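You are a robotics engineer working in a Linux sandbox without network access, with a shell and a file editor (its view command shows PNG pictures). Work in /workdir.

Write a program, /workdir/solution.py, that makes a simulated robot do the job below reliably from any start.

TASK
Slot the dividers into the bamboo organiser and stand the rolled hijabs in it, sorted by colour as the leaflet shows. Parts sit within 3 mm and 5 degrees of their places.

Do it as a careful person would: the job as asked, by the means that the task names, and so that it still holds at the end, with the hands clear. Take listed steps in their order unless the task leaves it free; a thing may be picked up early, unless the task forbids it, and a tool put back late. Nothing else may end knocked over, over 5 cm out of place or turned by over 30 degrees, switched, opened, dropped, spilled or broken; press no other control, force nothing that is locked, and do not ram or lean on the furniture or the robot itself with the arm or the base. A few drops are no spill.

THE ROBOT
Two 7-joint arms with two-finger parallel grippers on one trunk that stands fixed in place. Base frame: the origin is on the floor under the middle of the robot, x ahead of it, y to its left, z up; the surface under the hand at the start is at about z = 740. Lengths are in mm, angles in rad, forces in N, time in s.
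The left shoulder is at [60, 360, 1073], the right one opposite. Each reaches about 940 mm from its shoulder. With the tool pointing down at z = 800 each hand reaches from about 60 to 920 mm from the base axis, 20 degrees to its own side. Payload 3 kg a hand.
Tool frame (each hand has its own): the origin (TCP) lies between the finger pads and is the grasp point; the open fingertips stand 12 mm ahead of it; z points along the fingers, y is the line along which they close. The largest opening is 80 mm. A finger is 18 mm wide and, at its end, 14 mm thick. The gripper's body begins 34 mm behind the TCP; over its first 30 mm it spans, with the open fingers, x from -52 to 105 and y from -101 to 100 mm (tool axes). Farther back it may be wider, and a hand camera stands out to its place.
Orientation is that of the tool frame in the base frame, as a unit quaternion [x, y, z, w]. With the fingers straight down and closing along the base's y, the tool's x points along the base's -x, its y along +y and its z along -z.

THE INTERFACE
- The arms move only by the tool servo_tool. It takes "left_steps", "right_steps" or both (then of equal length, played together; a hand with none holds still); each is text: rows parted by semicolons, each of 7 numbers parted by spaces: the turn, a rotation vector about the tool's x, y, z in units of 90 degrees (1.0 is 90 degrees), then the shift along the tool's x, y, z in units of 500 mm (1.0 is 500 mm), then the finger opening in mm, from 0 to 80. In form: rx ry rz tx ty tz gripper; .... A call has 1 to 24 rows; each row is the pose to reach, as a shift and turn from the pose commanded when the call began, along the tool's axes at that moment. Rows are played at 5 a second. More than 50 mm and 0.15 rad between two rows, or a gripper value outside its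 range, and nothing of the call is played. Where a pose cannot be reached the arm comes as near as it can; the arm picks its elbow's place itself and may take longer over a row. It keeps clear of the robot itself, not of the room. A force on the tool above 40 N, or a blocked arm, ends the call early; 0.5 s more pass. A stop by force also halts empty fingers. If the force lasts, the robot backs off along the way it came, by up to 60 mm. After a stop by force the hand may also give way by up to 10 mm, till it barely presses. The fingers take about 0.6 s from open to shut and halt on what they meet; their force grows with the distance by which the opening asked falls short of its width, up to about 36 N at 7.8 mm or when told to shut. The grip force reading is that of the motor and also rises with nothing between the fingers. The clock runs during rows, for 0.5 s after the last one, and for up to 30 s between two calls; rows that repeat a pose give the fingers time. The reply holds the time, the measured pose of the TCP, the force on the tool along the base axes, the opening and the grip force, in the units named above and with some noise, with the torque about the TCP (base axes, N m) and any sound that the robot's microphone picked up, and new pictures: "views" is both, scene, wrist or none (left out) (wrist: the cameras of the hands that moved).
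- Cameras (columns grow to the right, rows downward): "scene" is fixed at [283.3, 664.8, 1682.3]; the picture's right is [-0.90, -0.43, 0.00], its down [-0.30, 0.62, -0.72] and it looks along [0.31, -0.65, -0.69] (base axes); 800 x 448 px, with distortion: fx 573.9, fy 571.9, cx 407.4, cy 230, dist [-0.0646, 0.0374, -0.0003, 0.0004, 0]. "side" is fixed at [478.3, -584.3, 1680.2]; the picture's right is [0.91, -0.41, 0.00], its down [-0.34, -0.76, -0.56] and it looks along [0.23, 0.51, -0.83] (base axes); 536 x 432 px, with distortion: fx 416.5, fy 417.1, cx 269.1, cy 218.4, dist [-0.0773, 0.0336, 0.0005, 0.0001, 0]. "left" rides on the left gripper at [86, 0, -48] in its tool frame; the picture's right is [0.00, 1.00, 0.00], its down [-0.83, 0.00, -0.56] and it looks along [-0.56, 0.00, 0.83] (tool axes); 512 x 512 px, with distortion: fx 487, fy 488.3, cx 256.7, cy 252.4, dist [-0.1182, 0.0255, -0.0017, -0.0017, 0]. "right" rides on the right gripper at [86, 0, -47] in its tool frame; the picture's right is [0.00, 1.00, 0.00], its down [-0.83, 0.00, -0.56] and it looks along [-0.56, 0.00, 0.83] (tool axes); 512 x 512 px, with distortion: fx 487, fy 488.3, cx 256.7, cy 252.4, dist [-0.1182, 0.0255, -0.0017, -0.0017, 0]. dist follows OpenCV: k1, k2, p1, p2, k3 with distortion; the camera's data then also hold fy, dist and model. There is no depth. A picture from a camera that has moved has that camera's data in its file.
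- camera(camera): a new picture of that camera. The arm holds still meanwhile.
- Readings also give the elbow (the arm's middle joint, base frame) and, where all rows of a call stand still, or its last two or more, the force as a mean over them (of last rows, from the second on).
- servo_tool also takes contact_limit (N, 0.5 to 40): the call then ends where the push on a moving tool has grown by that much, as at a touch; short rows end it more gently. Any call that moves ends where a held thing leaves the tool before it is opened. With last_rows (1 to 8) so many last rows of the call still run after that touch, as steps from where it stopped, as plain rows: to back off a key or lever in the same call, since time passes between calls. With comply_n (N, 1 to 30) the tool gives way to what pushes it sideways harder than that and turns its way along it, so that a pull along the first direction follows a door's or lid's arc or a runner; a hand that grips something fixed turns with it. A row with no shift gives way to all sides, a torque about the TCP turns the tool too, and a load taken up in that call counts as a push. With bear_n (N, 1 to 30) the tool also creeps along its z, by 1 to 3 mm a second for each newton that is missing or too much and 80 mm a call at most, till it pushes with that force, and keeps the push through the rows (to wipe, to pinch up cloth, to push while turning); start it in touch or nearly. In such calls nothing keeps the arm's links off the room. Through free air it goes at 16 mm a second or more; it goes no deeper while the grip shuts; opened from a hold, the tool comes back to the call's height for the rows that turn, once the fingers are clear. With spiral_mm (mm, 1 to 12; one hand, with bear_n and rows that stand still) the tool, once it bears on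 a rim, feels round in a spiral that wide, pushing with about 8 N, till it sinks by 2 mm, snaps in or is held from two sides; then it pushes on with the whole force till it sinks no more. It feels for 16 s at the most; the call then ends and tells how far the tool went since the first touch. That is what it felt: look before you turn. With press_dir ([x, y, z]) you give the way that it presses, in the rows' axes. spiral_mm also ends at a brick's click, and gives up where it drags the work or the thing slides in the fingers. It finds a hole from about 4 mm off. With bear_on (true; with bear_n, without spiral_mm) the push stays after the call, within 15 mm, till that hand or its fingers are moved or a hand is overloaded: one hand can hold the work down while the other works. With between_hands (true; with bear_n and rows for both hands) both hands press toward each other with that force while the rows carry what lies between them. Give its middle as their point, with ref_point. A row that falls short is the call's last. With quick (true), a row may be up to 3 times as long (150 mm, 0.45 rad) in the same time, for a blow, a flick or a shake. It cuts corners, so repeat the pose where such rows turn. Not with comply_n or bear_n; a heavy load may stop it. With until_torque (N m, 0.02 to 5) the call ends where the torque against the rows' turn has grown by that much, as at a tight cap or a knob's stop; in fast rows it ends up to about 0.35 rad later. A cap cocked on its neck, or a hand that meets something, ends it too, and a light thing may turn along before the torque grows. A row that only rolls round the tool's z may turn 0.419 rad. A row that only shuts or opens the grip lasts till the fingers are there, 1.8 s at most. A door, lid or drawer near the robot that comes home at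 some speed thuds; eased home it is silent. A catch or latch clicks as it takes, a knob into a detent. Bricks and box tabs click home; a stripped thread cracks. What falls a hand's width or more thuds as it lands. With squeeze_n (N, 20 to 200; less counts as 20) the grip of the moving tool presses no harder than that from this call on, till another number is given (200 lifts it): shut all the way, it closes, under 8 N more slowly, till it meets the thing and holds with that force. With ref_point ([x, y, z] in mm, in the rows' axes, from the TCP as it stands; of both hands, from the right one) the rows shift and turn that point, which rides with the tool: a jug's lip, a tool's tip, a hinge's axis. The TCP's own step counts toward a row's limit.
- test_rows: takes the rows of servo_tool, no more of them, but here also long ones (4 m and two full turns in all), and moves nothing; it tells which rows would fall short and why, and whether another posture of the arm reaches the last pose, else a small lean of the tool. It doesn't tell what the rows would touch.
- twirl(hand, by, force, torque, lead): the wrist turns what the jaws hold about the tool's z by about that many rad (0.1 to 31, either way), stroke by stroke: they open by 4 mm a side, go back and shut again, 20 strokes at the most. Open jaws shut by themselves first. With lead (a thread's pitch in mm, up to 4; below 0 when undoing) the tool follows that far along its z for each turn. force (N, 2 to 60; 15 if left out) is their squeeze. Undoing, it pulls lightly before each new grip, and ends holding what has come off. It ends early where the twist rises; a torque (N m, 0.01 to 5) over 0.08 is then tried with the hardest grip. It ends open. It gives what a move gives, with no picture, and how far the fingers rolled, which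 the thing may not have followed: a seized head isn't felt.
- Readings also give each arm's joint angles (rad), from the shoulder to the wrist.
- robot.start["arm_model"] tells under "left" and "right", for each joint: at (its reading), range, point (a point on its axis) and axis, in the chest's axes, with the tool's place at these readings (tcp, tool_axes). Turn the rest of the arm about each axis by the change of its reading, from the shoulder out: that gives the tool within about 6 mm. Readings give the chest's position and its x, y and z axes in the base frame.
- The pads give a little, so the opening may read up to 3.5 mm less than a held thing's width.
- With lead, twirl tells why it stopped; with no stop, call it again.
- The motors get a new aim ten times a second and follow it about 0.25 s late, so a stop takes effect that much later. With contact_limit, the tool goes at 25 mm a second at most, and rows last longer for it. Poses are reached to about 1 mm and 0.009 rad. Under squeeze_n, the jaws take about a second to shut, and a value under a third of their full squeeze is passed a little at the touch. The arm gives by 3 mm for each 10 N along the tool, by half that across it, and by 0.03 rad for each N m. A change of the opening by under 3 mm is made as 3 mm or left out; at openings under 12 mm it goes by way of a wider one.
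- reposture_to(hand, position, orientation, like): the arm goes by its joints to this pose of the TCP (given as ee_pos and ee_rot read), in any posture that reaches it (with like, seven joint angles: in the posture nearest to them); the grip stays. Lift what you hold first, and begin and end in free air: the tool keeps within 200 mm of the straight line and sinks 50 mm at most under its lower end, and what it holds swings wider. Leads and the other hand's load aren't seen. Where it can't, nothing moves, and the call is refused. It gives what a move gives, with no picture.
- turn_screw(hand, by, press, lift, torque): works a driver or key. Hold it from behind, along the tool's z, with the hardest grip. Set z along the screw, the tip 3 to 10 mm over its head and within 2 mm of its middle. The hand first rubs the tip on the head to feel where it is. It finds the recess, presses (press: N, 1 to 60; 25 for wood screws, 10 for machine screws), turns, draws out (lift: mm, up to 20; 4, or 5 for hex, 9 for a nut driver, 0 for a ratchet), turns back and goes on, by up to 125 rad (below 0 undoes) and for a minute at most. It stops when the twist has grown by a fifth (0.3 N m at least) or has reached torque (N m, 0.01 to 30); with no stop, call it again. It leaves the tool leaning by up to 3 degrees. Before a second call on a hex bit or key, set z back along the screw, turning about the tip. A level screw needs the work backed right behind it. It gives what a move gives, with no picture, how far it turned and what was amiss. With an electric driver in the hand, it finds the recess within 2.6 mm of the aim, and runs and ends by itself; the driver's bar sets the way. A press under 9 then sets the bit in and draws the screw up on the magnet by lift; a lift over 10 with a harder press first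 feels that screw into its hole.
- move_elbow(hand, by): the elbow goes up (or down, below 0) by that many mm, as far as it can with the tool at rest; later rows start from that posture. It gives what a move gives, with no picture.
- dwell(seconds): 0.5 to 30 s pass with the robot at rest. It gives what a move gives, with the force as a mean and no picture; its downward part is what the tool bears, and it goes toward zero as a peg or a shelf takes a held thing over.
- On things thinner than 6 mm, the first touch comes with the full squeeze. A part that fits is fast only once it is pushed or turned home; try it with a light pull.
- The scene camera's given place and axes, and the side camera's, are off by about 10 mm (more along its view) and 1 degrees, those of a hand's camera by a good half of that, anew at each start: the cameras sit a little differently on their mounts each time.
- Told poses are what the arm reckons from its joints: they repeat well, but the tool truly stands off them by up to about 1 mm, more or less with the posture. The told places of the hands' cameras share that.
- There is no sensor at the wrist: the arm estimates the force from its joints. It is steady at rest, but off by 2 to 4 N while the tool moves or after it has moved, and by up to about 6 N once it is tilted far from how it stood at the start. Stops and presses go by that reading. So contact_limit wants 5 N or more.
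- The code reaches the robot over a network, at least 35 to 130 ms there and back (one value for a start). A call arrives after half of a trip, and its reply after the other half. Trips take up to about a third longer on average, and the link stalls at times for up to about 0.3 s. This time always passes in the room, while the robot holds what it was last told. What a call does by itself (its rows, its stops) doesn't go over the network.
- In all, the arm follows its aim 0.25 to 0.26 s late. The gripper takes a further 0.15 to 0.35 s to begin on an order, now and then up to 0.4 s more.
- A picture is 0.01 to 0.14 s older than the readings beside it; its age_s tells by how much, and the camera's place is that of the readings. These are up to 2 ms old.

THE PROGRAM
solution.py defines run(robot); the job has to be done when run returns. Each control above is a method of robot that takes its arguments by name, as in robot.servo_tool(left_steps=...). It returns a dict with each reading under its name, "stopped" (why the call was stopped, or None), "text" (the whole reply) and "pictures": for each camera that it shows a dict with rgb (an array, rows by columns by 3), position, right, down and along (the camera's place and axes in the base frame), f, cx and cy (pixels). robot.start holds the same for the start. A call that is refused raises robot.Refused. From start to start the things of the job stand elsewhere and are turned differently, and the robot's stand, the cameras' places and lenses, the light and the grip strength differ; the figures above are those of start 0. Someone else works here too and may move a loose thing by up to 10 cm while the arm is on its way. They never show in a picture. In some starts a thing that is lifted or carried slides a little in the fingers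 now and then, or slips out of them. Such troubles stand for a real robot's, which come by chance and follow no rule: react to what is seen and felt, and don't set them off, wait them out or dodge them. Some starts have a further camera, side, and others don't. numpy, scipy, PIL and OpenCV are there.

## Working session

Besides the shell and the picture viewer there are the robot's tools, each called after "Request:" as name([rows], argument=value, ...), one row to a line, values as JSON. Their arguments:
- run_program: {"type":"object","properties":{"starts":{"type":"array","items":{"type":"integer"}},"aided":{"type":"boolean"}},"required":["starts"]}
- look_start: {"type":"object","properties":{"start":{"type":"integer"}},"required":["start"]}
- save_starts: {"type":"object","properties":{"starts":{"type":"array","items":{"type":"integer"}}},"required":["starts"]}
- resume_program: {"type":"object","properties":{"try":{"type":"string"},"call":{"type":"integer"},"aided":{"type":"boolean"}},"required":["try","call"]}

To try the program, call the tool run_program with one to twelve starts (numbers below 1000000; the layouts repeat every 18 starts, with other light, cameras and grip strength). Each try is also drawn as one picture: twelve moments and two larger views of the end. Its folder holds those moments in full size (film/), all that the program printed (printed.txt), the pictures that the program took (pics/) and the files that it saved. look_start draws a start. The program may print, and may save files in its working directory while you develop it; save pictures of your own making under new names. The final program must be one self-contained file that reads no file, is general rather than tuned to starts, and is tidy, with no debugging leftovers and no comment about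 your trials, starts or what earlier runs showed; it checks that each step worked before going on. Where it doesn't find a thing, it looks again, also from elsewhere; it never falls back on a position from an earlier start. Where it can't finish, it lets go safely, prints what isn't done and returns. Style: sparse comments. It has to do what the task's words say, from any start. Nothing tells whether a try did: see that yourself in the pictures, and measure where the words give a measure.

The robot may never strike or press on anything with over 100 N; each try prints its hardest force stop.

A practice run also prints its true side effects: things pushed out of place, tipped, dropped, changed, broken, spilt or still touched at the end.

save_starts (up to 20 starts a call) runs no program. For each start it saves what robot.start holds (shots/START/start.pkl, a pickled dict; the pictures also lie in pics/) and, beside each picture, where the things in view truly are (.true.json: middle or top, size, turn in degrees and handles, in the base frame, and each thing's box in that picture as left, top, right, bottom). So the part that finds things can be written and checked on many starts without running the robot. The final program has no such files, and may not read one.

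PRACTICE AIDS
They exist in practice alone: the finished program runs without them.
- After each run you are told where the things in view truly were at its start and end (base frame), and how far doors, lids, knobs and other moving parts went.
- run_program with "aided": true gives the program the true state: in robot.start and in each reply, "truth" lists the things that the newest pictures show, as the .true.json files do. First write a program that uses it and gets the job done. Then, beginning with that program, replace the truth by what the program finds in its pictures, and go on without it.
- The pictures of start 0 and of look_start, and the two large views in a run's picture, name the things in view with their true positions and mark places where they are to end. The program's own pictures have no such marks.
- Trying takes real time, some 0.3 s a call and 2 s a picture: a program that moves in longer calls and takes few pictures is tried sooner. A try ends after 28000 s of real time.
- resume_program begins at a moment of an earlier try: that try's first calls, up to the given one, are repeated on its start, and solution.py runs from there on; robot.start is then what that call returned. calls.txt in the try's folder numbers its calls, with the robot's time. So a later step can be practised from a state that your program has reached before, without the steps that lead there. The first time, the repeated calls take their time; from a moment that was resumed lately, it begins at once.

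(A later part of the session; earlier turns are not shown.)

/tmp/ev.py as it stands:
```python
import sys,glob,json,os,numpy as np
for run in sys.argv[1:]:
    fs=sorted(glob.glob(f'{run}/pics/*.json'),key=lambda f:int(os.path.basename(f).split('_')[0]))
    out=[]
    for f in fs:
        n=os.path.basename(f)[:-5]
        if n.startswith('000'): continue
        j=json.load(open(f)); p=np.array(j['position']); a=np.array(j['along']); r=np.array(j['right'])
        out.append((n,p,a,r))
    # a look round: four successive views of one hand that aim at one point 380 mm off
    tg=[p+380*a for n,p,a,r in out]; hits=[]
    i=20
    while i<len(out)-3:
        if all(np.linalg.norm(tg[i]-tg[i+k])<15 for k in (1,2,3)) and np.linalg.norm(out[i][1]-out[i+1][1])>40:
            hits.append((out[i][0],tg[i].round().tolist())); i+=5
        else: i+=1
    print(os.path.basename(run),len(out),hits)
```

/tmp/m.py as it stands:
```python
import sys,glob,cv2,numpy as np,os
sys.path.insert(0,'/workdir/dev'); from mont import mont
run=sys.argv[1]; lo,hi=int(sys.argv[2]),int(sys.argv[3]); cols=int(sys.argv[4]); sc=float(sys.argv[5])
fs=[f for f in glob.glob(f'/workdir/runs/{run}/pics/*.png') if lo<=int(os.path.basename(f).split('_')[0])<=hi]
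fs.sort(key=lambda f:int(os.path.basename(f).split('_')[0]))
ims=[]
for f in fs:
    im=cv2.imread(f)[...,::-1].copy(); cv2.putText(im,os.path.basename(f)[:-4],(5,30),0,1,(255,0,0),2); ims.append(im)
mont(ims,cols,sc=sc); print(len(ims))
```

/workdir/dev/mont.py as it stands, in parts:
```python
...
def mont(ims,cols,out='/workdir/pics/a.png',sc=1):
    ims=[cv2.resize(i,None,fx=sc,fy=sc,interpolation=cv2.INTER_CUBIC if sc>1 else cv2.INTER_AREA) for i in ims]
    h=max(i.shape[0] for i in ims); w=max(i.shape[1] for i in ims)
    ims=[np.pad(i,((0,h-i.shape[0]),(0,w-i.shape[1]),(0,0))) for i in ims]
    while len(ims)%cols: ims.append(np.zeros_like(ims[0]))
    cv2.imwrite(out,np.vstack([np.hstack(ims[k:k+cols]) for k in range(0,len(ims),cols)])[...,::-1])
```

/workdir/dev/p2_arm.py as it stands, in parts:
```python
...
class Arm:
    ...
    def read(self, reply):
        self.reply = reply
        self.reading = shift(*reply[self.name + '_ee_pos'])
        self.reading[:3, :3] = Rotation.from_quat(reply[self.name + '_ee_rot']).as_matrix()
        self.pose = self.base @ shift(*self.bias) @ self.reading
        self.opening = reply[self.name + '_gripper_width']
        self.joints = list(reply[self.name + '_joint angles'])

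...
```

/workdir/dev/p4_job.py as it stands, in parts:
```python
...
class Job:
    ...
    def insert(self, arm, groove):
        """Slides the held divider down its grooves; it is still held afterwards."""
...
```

Request:
run_program(starts=[312,313,314,315,316,317])

```text
start 312: the program ran to its end; ended at 628 s after 401 calls; force stops 0; side effects: none; picture: runs/038_start312/film.png
truly, at the start (base frame, mm): bamboo organiser middle [586.0, -20.0, 772.0], turned -90.0 degrees; long divider middle [780.0, 81.0, 775.0], turned -89.0 degrees; long divider middle [815.0, 82.0, 775.0], turned -89.0 degrees; short divider middle [748.0, -163.0, 775.0], turned -90.0 degrees; short divider middle [783.0, -163.0, 775.0], turned -90.0 degrees; short divider middle [818.0, -163.0, 775.0], turned -90.0 degrees; rolled hijab middle [579.0, -205.0, 786.0], turned -122.0 degrees; rolled hijab middle [405.0, 95.0, 786.0], turned -63.0 degrees; rolled hijab middle [612.0, -337.0, 786.0], turned -132.0 degrees; rolled hijab middle [503.0, 192.0, 786.0], turned -7.0 degrees; rolled hijab middle [701.0, 190.0, 786.0], turned 38.0 degrees; rolled hijab middle [484.0, -262.0, 786.0], turned -5.0 degrees; rolled hijab middle [651.0, 289.0, 786.0], turned -122.0 degrees; rolled hijab middle [719.0, -319.0, 786.0], turned -134.0 degrees; rolled hijab middle [387.0, -200.0, 786.0], turned -117.0 degrees; rolled hijab middle [393.0, 215.0, 786.0], turned 80.0 degrees
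truly, at the end (base frame, mm): bamboo organiser middle [586.0, -20.0, 772.0], turned -90.0 degrees; long divider middle [619.0, -20.0, 774.0], turned -90.0 degrees; long divider middle [555.0, -20.0, 774.0], turned -90.0 degrees; short divider middle [587.0, 44.0, 774.0], turned 180.0 degrees; short divider middle [587.0, -20.0, 774.0], turned 180.0 degrees; short divider middle [588.0, -84.0, 774.0], turned 0.0 degrees; rolled hijab middle [651.0, 76.0, 791.0], turned -137.0 degrees; rolled hijab middle [651.0, 13.0, 791.0], turned -54.0 degrees; rolled hijab middle [652.0, -52.0, 791.0], turned -102.0 degrees; rolled hijab middle [651.0, -116.0, 791.0], turned -7.0 degrees; rolled hijab middle [586.0, 77.0, 791.0], turned 38.0 degrees; rolled hijab middle [587.0, 11.0, 791.0], turned 25.0 degrees; rolled hijab middle [586.0, -52.0, 791.0], turned -92.0 degrees; rolled hijab middle [588.0, -117.0, 791.0], turned -148.0 degrees; rolled hijab middle [523.0, 76.0, 791.0], turned -117.0 degrees; rolled hijab middle [522.0, 13.0, 791.0], turned 80.0 degrees

start 313: the program ran to its end; ended at 687 s after 424 calls; force stops 0; side effects: none; picture: runs/038_start313/film.png
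truly, at the start (base frame, mm): bamboo organiser middle [553.0, -100.0, 772.0], turned 6.0 degrees; long divider middle [762.0, 73.0, 775.0], turned -87.0 degrees; long divider middle [797.0, 75.0, 775.0], turned -87.0 degrees; short divider middle [737.0, -262.0, 775.0], turned -86.0 degrees; short divider middle [772.0, -259.0, 775.0], turned -86.0 degrees; short divider middle [807.0, -256.0, 775.0], turned -86.0 degrees; rolled hijab middle [530.0, -325.0, 786.0], turned -56.0 degrees; rolled hijab middle [395.0, 77.0, 786.0], turned -85.0 degrees; rolled hijab middle [579.0, -446.0, 786.0], turned -34.0 degrees; rolled hijab middle [613.0, 163.0, 786.0], turned -179.0 degrees; rolled hijab middle [687.0, 70.0, 786.0], turned 44.0 degrees; rolled hijab middle [478.0, -450.0, 786.0], turned -70.0 degrees; rolled hijab middle [699.0, 177.0, 786.0], turned -93.0 degrees; rolled hijab middle [740.0, -450.0, 786.0], turned -42.0 degrees; rolled hijab middle [378.0, -325.0, 786.0], turned -106.0 degrees; rolled hijab middle [522.0, 169.0, 786.0], turned 123.0 degrees
truly, at the end (base frame, mm): bamboo organiser middle [553.0, -100.0, 772.0], turned 6.0 degrees; long divider middle [549.0, -68.0, 774.0], turned -174.0 degrees; long divider middle [556.0, -131.0, 774.0], turned 6.0 degrees; short divider middle [489.0, -106.0, 774.0], turned -84.0 degrees; short divider middle [552.0, -99.0, 774.0], turned -84.0 degrees; short divider middle [616.0, -92.0, 774.0], turned -84.0 degrees; rolled hijab middle [449.0, -46.0, 791.0], turned -35.0 degrees; rolled hijab middle [514.0, -38.0, 791.0], turned -64.0 degrees; rolled hijab middle [577.0, -32.0, 791.0], turned -27.0 degrees; rolled hijab middle [640.0, -25.0, 791.0], turned 173.0 degrees; rolled hijab middle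 [457.0, -109.0, 791.0], turned 81.0 degrees; rolled hijab middle [521.0, -102.0, 791.0], turned -12.0 degrees; rolled hijab middle [584.0, -96.0, 791.0], turned -101.0 degrees; rolled hijab middle [648.0, -88.0, 791.0], turned -6.0 degrees; rolled hijab middle [464.0, -173.0, 791.0], turned -54.0 degrees; rolled hijab middle [527.0, -166.0, 791.0], turned 54.0 degrees

start 314: the program ran to its end; ended at 640 s after 415 calls; force stops 0; side effects: none; picture: runs/038_start314/film.png
truly, at the start (base frame, mm): bamboo organiser middle [555.0, 27.0, 772.0], turned 179.0 degrees; long divider middle [819.0, 157.0, 775.0], turned -97.0 degrees; long divider middle [854.0, 153.0, 775.0], turned -97.0 degrees; short divider middle [792.0, -110.0, 775.0], turned -90.0 degrees; short divider middle [827.0, -110.0, 775.0], turned -90.0 degrees; short divider middle [862.0, -110.0, 775.0], turned -90.0 degrees; rolled hijab middle [661.0, -161.0, 786.0], turned 8.0 degrees; rolled hijab middle [585.0, 203.0, 786.0], turned -89.0 degrees; rolled hijab middle [611.0, -261.0, 786.0], turned -127.0 degrees; rolled hijab middle [570.0, 329.0, 786.0], turned -6.0 degrees; rolled hijab middle [745.0, 190.0, 786.0], turned 50.0 degrees; rolled hijab middle [478.0, -261.0, 786.0], turned -58.0 degrees; rolled hijab middle [748.0, 355.0, 786.0], turned 76.0 degrees; rolled hijab middle [816.0, -273.0, 786.0], turned -48.0 degrees; rolled hijab middle [585.0, -166.0, 786.0], turned -83.0 degrees; rolled hijab middle [471.0, 215.0, 786.0], turned -172.0 degrees
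truly, at the end (base frame, mm): bamboo organiser middle [555.0, 27.0, 772.0], turned 179.0 degrees; long divider middle [554.0, -6.0, 774.0], turned -1.0 degrees; long divider middle [556.0, 58.0, 774.0], turned -1.0 degrees; short divider middle [619.0, 26.0, 774.0], turned -91.0 degrees; short divider middle [555.0, 26.0, 774.0], turned -91.0 degrees; short divider middle [491.0, 27.0, 774.0], turned -91.0 degrees; rolled hijab middle [650.0, -38.0, 791.0], turned 23.0 degrees; rolled hijab middle [586.0, -38.0, 791.0], turned -89.0 degrees; rolled hijab middle [523.0, -37.0, 791.0], turned -110.0 degrees; rolled hijab middle [458.0, -36.0, 791.0], turned -52.0 degrees; rolled hijab middle [651.0, 25.0, 791.0], turned 49.0 degrees; rolled hijab middle [588.0, 26.0, 791.0], turned -43.0 degrees; rolled hijab middle [524.0, 27.0, 791.0], turned 45.0 degrees; rolled hijab middle [459.0, 28.0, 791.0], turned -3.0 degrees; rolled hijab middle [654.0, 90.0, 791.0], turned -99.0 degrees; rolled hijab middle [589.0, 90.0, 791.0], turned -173.0 degrees

start 315: the program ran to its end; ended at 642 s after 400 calls; force stops 0; side effects: none; picture: runs/038_start315/film.png
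truly, at the start (base frame, mm): bamboo organiser middle [649.0, 34.0, 772.0], turned -90.0 degrees; long divider middle [821.0, 136.0, 775.0], turned -89.0 degrees; long divider middle [856.0, 136.0, 775.0], turned -89.0 degrees; short divider middle [792.0, -110.0, 775.0], turned -90.0 degrees; short divider middle [827.0, -110.0, 775.0], turned -90.0 degrees; short divider middle [862.0, -110.0, 775.0], turned -90.0 degrees; rolled hijab middle [642.0, -160.0, 786.0], turned -163.0 degrees; rolled hijab middle [425.0, 199.0, 786.0], turned 82.0 degrees; rolled hijab middle [647.0, -241.0, 786.0], turned -155.0 degrees; rolled hijab middle [524.0, 291.0, 786.0], turned 58.0 degrees; rolled hijab middle [737.0, 222.0, 786.0], turned 51.0 degrees; rolled hijab middle [530.0, -237.0, 786.0], turned -141.0 degrees; rolled hijab middle [796.0, 321.0, 786.0], turned 169.0 degrees; rolled hijab middle [799.0, -256.0, 786.0], turned -126.0 degrees; rolled hijab middle [437.0, -64.0, 786.0], turned 8.0 degrees; rolled hijab middle [618.0, 387.0, 786.0], turned 46.0 degrees
truly, at the end (base frame, mm): bamboo organiser middle [649.0, 34.0, 772.0], turned -90.0 degrees; long divider middle [682.0, 35.0, 774.0], turned -90.0 degrees; long divider middle [618.0, 34.0, 774.0], turned -90.0 degrees; short divider middle [650.0, 98.0, 774.0], turned -180.0 degrees; short divider middle [650.0, 34.0, 774.0], turned -180.0 degrees; short divider middle [650.0, -30.0, 774.0], turned -180.0 degrees; rolled hijab middle [714.0, 131.0, 791.0], turned -163.0 degrees; rolled hijab middle [713.0, 68.0, 791.0], turned 37.0 degrees; rolled hijab middle [714.0, 2.0, 791.0], turned -139.0 degrees; rolled hijab middle [715.0, -61.0, 791.0], turned 13.0 degrees; rolled hijab middle [649.0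, 131.0, 791.0], turned 67.0 degrees; rolled hijab middle [649.0, 67.0, 791.0], turned -126.0 degrees; rolled hijab middle [650.0, 4.0, 791.0], turned 155.0 degrees; rolled hijab middle [651.0, -62.0, 791.0], turned -69.0 degrees; rolled hijab middle [585.0, 131.0, 791.0], turned -7.0 degrees; rolled hijab middle [586.0, 67.0, 791.0], turned 17.0 degrees

start 316: the program ran to its end; ended at 787 s after 492 calls; force stops 0; side effects: none; picture: runs/038_start316/film.png
truly, at the start (base frame, mm): bamboo organiser middle [656.0, 36.0, 772.0], turned -89.0 degrees; long divider middle [817.0, 142.0, 775.0], turned -93.0 degrees; long divider middle [852.0, 140.0, 775.0], turned -93.0 degrees; short divider middle [798.0, -95.0, 775.0], turned -93.0 degrees; short divider middle [833.0, -97.0, 775.0], turned -93.0 degrees; short divider middle [868.0, -99.0, 775.0], turned -93.0 degrees; rolled hijab middle [659.0, -149.0, 786.0], turned -2.0 degrees; rolled hijab middle [518.0, 257.0, 786.0], turned -121.0 degrees; rolled hijab middle [621.0, -294.0, 786.0], turned -58.0 degrees; rolled hijab middle [620.0, 393.0, 786.0], turned -115.0 degrees; rolled hijab middle [745.0, 247.0, 786.0], turned -125.0 degrees; rolled hijab middle [436.0, -264.0, 786.0], turned -129.0 degrees; rolled hijab middle [784.0, 386.0, 786.0], turned -81.0 degrees; rolled hijab middle [708.0, -233.0, 786.0], turned 5.0 degrees; rolled hijab middle [566.0, -209.0, 786.0], turned -54.0 degrees; rolled hijab middle [522.0, 346.0, 786.0], turned -26.0 degrees
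truly, at the end (base frame, mm): bamboo organiser middle [656.0, 37.0, 772.0], turned -89.0 degrees; long divider middle [689.0, 37.0, 774.0], turned -89.0 degrees; long divider middle [625.0, 37.0, 774.0], turned -89.0 degrees; short divider middle [655.0, 100.0, 774.0], turned -180.0 degrees; short divider middle [657.0, 37.0, 774.0], turned -179.0 degrees; short divider middle [658.0, -27.0, 774.0], turned -179.0 degrees; rolled hijab middle [720.0, 133.0, 791.0], turned 58.0 degrees; rolled hijab middle [720.0, 69.0, 791.0], turned -30.0 degrees; rolled hijab middle [721.0, 6.0, 791.0], turned 2.0 degrees; rolled hijab middle [722.0, -58.0, 791.0], turned -129.0 degrees; rolled hijab middle [656.0, 134.0, 791.0], turned -122.0 degrees; rolled hijab middle [656.0, 69.0, 791.0], turned -112.0 degrees; rolled hijab middle [657.0, 5.0, 791.0], turned -111.0 degrees; rolled hijab middle [657.0, -60.0, 791.0], turned 20.0 degrees; rolled hijab middle [592.0, 133.0, 791.0], turned -54.0 degrees; rolled hijab middle [592.0, 68.0, 791.0], turned -40.0 degrees

start 317: the program ran to its end; ended at 661 s after 437 calls; force stops 0; side effects: none; picture: runs/038_start317/film.png
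truly, at the start (base frame, mm): bamboo organiser middle [586.0, -70.0, 772.0], turned -90.0 degrees; long divider middle [779.0, 47.0, 775.0], turned -92.0 degrees; long divider middle [814.0, 46.0, 775.0], turned -92.0 degrees; short divider middle [742.0, -210.0, 775.0], turned -90.0 degrees; short divider middle [777.0, -210.0, 775.0], turned -90.0 degrees; short divider middle [812.0, -210.0, 775.0], turned -90.0 degrees; rolled hijab middle [602.0, -283.0, 786.0], turned 175.0 degrees; rolled hijab middle [432.0, 3.0, 786.0], turned -124.0 degrees; rolled hijab middle [640.0, -402.0, 786.0], turned 177.0 degrees; rolled hijab middle [549.0, 237.0, 786.0], turned 62.0 degrees; rolled hijab middle [711.0, 132.0, 786.0], turned 23.0 degrees; rolled hijab middle [454.0, -360.0, 786.0], turned -126.0 degrees; rolled hijab middle [708.0, 240.0, 786.0], turned -100.0 degrees; rolled hijab middle [775.0, -349.0, 786.0], turned -1.0 degrees; rolled hijab middle [417.0, -186.0, 786.0], turned -32.0 degrees; rolled hijab middle [414.0, 113.0, 786.0], turned -86.0 degrees
truly, at the end (base frame, mm): bamboo organiser middle [586.0, -70.0, 772.0], turned -90.0 degrees; long divider middle [619.0, -70.0, 774.0], turned -90.0 degrees; long divider middle [555.0, -69.0, 774.0], turned -90.0 degrees; short divider middle [588.0, -6.0, 774.0], turned 180.0 degrees; short divider middle [587.0, -69.0, 774.0], turned 180.0 degrees; short divider middle [588.0, -134.0, 774.0], turned 180.0 degrees; rolled hijab middle [650.0, 27.0, 791.0], turned 175.0 degrees; rolled hijab middle [652.0, -38.0, 791.0], turned -139.0 degrees; rolled hijab middle [651.0, -102.0, 791.0], turned -168.0 degrees; rolled hijab middle [650.0, -165.0, 791.0], turned 47.0 degrees; rolled hijab middle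 [587.0, 27.0, 791.0], turned 98.0 degrees; rolled hijab middle [589.0, -38.0, 791.0], turned -97.0 degrees; rolled hijab middle [587.0, -102.0, 791.0], turned -115.0 degrees; rolled hijab middle [588.0, -165.0, 791.0], turned 29.0 degrees; rolled hijab middle [524.0, 27.0, 791.0], turned -17.0 degrees; rolled hijab middle [522.0, -38.0, 791.0], turned -71.0 degrees
```

```bash
cd /workdir; python3 - <<'E'
s=open('/tmp/meas.py').read()
a=s.index('D={'); b=s.index('}\ndv')
new='''D={
312:((586,-20,-90),[(619,-20,-90),(555,-20,-90),(587,44,180),(587,-20,180),(588,-84,0)],[(651,76),(651,13),(652,-52),(651,-116),(586,77),(587,11),(586,-52),(588,-117),(523,76),(522,13)]),
313:((553,-100,6),[(549,-68,-174),(556,-131,6),(489,-106,-84),(552,-99,-84),(616,-92,-84)],[(449,-46),(514,-38),(577,-32),(640,-25),(457,-109),(521,-102),(584,-96),(648,-88),(464,-173),(527,-166)]),
314:((555,27,179),[(554,-6,-1),(556,58,-1),(619,26,-91),(555,26,-91),(491,27,-91)],[(650,-38),(586,-38),(523,-37),(458,-36),(651,25),(588,26),(524,27),(459,28),(654,90),(589,90)]),
315:((649,34,-90),[(682,35,-90),(618,34,-90),(650,98,180),(650,34,180),(650,-30,180)],[(714,131),(713,68),(714,2),(715,-61),(649,131),(649,67),(650,4),(651,-62),(585,131),(586,67)]),
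316:((656,37,-89),[(689,37,-89),(625,37,-89),(655,100,-180),(657,37,-179),(658,-27,-179)],[(720,133),(720,69),(721,6),(722,-58),(656,134),(656,69),(657,5),(657,-60),(592,133),(592,68)]),
317:((586,-70,-90),[(619,-70,-90),(555,-69,-90),(588,-6,180),(587,-69,180),(588,-134,180)],[(650,27),(652,-38),(651,-102),(650,-165),(587,27),(589,-38),(587,-102),(588,-165),(524,27),(522,-38)]),
'''
open('/tmp/meas2.py','w').write(s[:a]+new+s[b:])
E
python3 /tmp/meas2.py; python3 /tmp/ev.py runs/038_*; cat runs/038_*/printed.txt | head
python3 - <<'E'
import sys,glob,cv2,os
sys.path.insert(0,'/workdir/dev'); from mont import mont
ims=[]
for s in range(312,318):
    fs=sorted(glob.glob(f'/workdir/runs/038_start{s}/pics/*.png'),key=lambda f:int(os.path.basename(f).split('_')[0]))
    im=cv2.imread(fs[-1])[...,::-1].copy(); cv2.putText(im,str(s),(5,30),0,1,(255,0,0),2); ims.append(im)
mont(ims,3,sc=0.7)
E
```

```text
312 div max 1.0 mm 0 deg  roll max 1.4 mean 0.8
313 div max 1.0 mm 0 deg  roll max 1.8 mean 0.9
314 div max 1.1 mm 0 deg  roll max 2.6 mean 1.1
315 div max 1.0 mm 0 deg  roll max 2.2 mean 1.3
316 div max 1.3 mm 1 deg  roll max 2.0 mean 1.0
317 div max 1.0 mm 0 deg  roll max 2.0 mean 1.1
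tray pose refined within its rounding, from the five dividers
312 div 0.4 roll 1.7
313 div 0.6 roll 1.2
314 div 0.7 roll 2.4
315 div 0.7 roll 1.8
316 div 1.0 roll 1.8
317 div 0.9 roll 1.9
038_start312 109 [('238_left', [411.0, 93.0, 784.0])]
038_start313 114 []
038_start314 109 []
038_start315 110 [('343_right', [785.0, -238.0, 784.0])]
038_start316 137 [('078_left', [818.0, 140.0, 786.0]), ('226_left', [490.0, 20.0, 785.0]), ('346_left', [747.0, 245.0, 786.0]), ('512_left', [611.0, 258.0, 785.0])]
038_start317 114 []
```

View /workdir/pics/a.png

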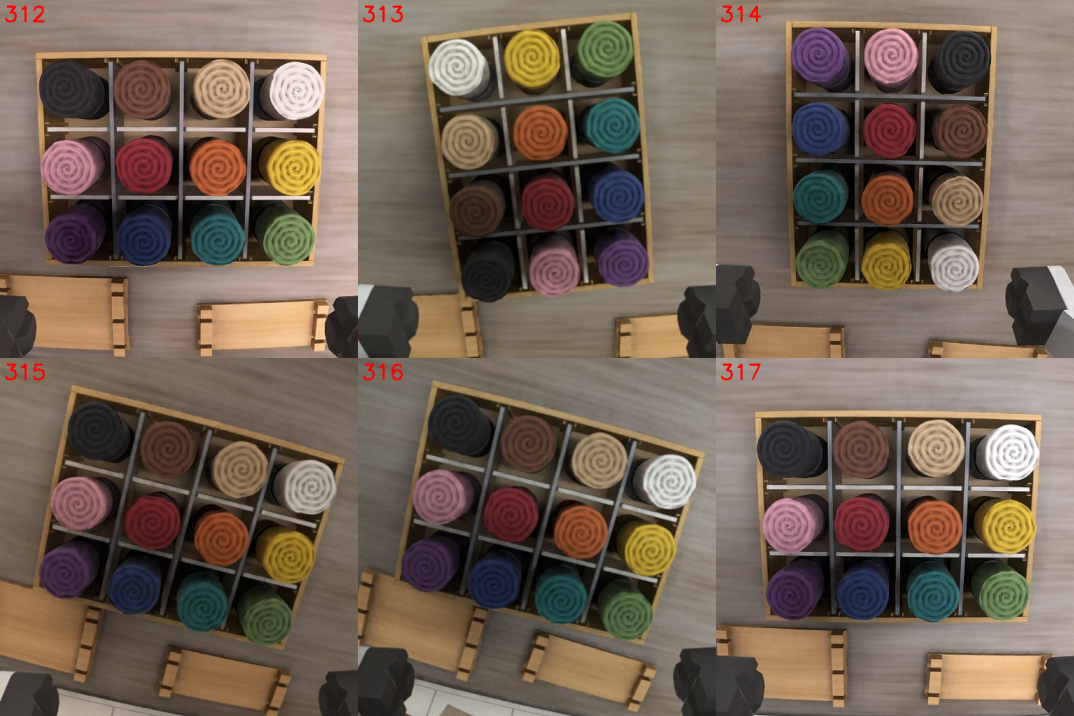

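```bash
cd /workdir; python3 - <<'E'
import sys,glob,cv2,os
sys.path.insert(0,'/workdir/dev'); from mont import mont
ev=[('037_start301',379),('037_start302',403),('037_start305',311),('037_start306',104),('037_start307',214),('037_start307',416),('037_start307',438),('037_start307',494),('037_start311',190),('038_start312',238),('038_start315',343),('038_start316',78),('038_start316',226),('038_start316',346),('038_start316',512)]
ims=[]
for r,n in ev:
    fs=sorted(glob.glob(f'/workdir/runs/{r}/pics/*.png'),key=lambda f:int(os.path.basename(f).split('_')[0]))
    k=[i for i,f in enumerate(fs) if int(os.path.basename(f).split('_')[0])==n][0]
    im=cv2.imread(fs[k+1])[...,::-1].copy(); cv2.putText(im,r[-3:]+' #%d'%n,(5,30),0,1,(255,0,0),2); ims.append(im)
    print(r,n,[os.path.basename(f)[:-4] for f in fs[k-4:k+8]])
mont(ims,5,sc=0.6)
E
```

```text
037_start301 379 ['355_right', '362_right', '367_left', '376_right', '379_left', '382_left', '384_left', '386_left', '388_left', '390_left', '396_left', '407_left']
037_start302 403 ['381_right', '388_right', '391_left', '400_right', '403_left', '405_left', '407_left', '409_left', '411_left', '414_left', '420_left', '427_left']
037_start305 311 ['290_left', '297_left', '301_right', '309_right', '311_right', '313_right', '316_right', '319_right', '322_right', '324_right', '331_right', '341_right']
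037_start306 104 ['081_left', '082_right', '086_left', '089_left', '104_right', '106_right', '108_right', '111_right', '113_right', '117_left', '121_left', '129_left']
037_start307 214 ['201_left', '205_right', '206_left', '212_right', '214_right', '216_right', '218_right', '221_right', '223_right', '225_right', '231_right', '239_right']
037_start307 416 ['392_right', '401_right', '405_left', '413_right', '416_left', '418_left', '421_left', '423_left', '425_left', '435_right', '438_left', '440_left']
037_start307 438 ['421_left', '423_left', '425_left', '435_right', '438_left', '440_left', '442_left', '444_left', '446_left', '448_left', '454_left', '462_left']
037_start307 494 ['472_right', '480_right', '483_left', '491_right', '494_left', '496_left', '499_left', '501_left', '503_left', '505_left', '511_left', '521_left']
037_start311 190 ['172_right', '173_left', '177_right', '179_right', '190_right', '192_right', '194_right', '196_right', '198_right', '202_right', '205_right', '213_right']
038_start312 238 ['213_right', '221_right', '225_left', '233_right', '238_left', '240_left', '242_left', '244_left', '246_left', '249_left', '255_left', '263_left']
038_start315 343 ['319_left', '328_left', '331_right', '340_left', '343_right', '345_right', '347_right', '349_right', '351_right', '355_right', '361_right', '371_right']
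038_start316 78 ['053_left', '056_left', '060_left', '075_left', '078_left', '080_left', '082_left', '085_left', '087_left', '090_left', '092_left', '105_left']
038_start316 226 ['207_right', '208_left', '211_right', '214_right', '226_left', '228_left', '230_left', '233_left', '235_left', '239_right', '243_right', '250_right']
038_start316 346 ['325_left', '333_left', '335_left', '344_left', '346_left', '348_left', '350_left', '353_left', '355_left', '357_left', '363_left', '372_left']
038_start316 512 ['492_left', '499_left', '501_left', '510_left', '512_left', '514_left', '516_left', '519_left', '522_left', '524_left', '530_left', '538_left']
```

View /workdir/pics/a.png

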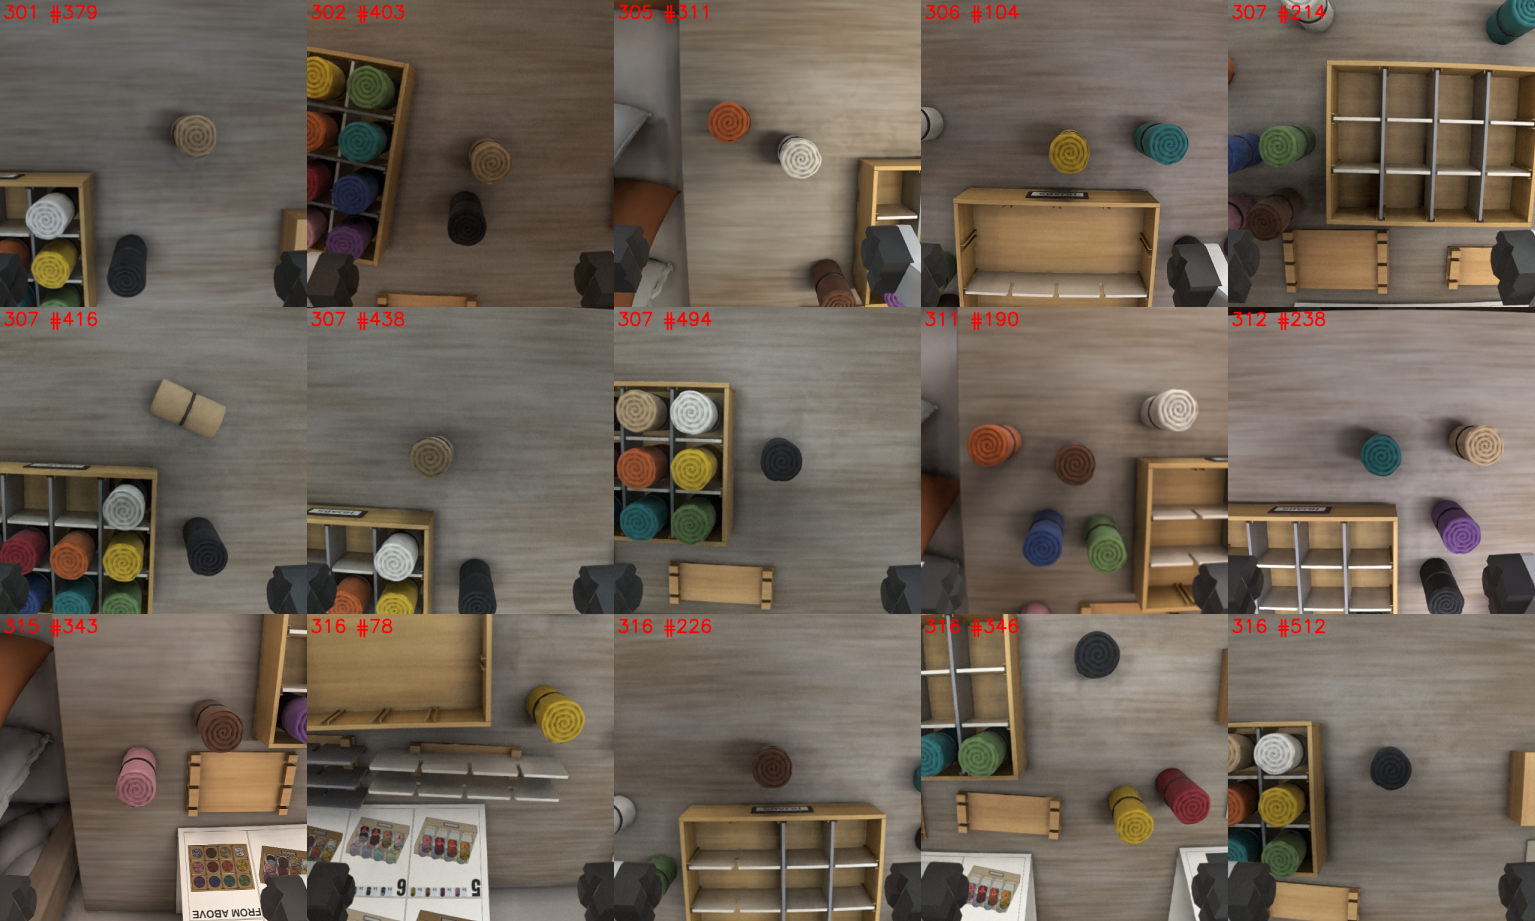

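```bash
cd /workdir; python3 - <<'E'
import glob,os
def show(r,lo,hi):
    L=[l.split() for l in open(f'/workdir/runs/{r}/calls.txt')]
    # pictures are numbered with a running offset: map the k-th picture to the k-th camera call
    fs=sorted(int(os.path.basename(f).split('_')[0]) for f in glob.glob(f'/workdir/runs/{r}/pics/*.png')); fs=[f for f in fs if f]
    cams=[i for i,l in enumerate(L) if l[3]=='camera']
    a,b=cams[fs.index(lo)],cams[fs.index(hi)]
    print(r[-3:],lo,' '.join('%.1f%s'%(float(L[i][1])-float(L[i-1][1]),'' if L[i][3]=='servo_tool' else L[i][3][0]) for i in range(a+1,b+1)))
print('normal'); show('037_start301',390+6,407)
for r,lo,hi in [('037_start301',367,376),('037_start302',391,400),('037_start305',301,309),('037_start307',405,413),('037_start307',483,491),('038_start312',225,233),('038_start315',331,340),('038_start316',335,344),('038_start316',501,510),('038_start316',60,75),('037_start307',201,205),('037_start307',206,212),('037_start306',89,104),('037_start311',179,190),('038_start316',214,226)]: show(r,lo,hi)
E
python3 /tmp/m.py 037_start307 196 212 4 0.6; cmp solution.py runs/038_start317/solution.py && echo same
```

```text
normal
301 396 1.3 4.2 1.1 1.0 1.1 0.8 1.1 1.2 2.8 0.2c
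301 367 1.0 2.2 1.9 0.8 1.3 1.6 3.0 3.1 0.1c
302 391 0.9 2.2 1.7 1.3 0.8 3.5 2.7 0.1c
305 301 0.9 2.2 1.7 1.4 0.8 2.4 3.5 0.2c
307 405 0.9 2.2 2.0 1.8 0.7 3.3 3.0 0.0c
307 483 1.0 2.2 1.6 1.5 0.7 3.5 3.1 0.1c
312 225 0.9 2.2 1.7 1.3 0.8 2.7 3.2 0.1c
315 331 1.1 2.2 1.7 1.5 0.8 3.4 3.1 0.1c
316 335 1.0 2.2 1.3 1.6 1.1 1.6 2.4 3.1 0.0c
316 501 0.9 2.2 1.6 1.3 0.8 1.9 3.2 0.1c
316 60 1.7 0.9 2.2 2.2 1.1 0.7 3.3 1.4 1.5 3.4 3.2 0.0c
307 201 3.0 1.0 1.3 0.1c
307 206 3.3 1.1 2.6 2.9 0.1c
306 89 1.1 2.2 1.7 3.7 3.4 1.4 1.6 3.8 0.9 3.4 0.9m 0.1c
311 179 1.0 2.2 1.7 3.0 3.4 1.0 1.6 3.7 0.1c
316 214 1.1 2.2 1.6 3.6 3.3 1.0 1.6 3.7 3.5 1.0 0.0c
7
same
```

View /workdir/pics/a.png

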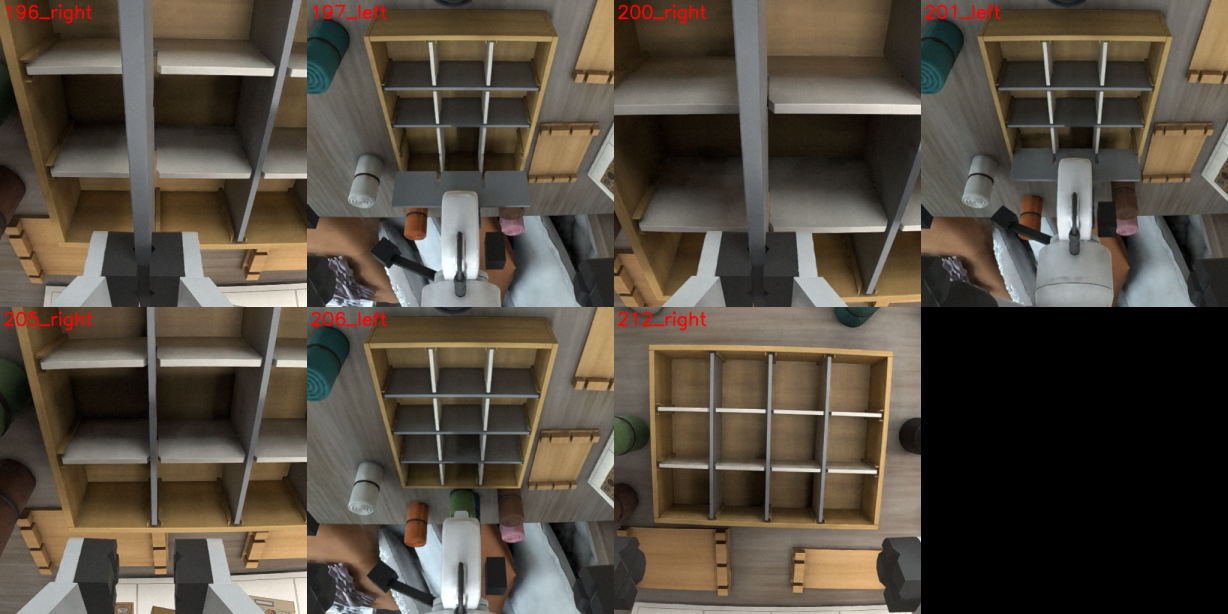

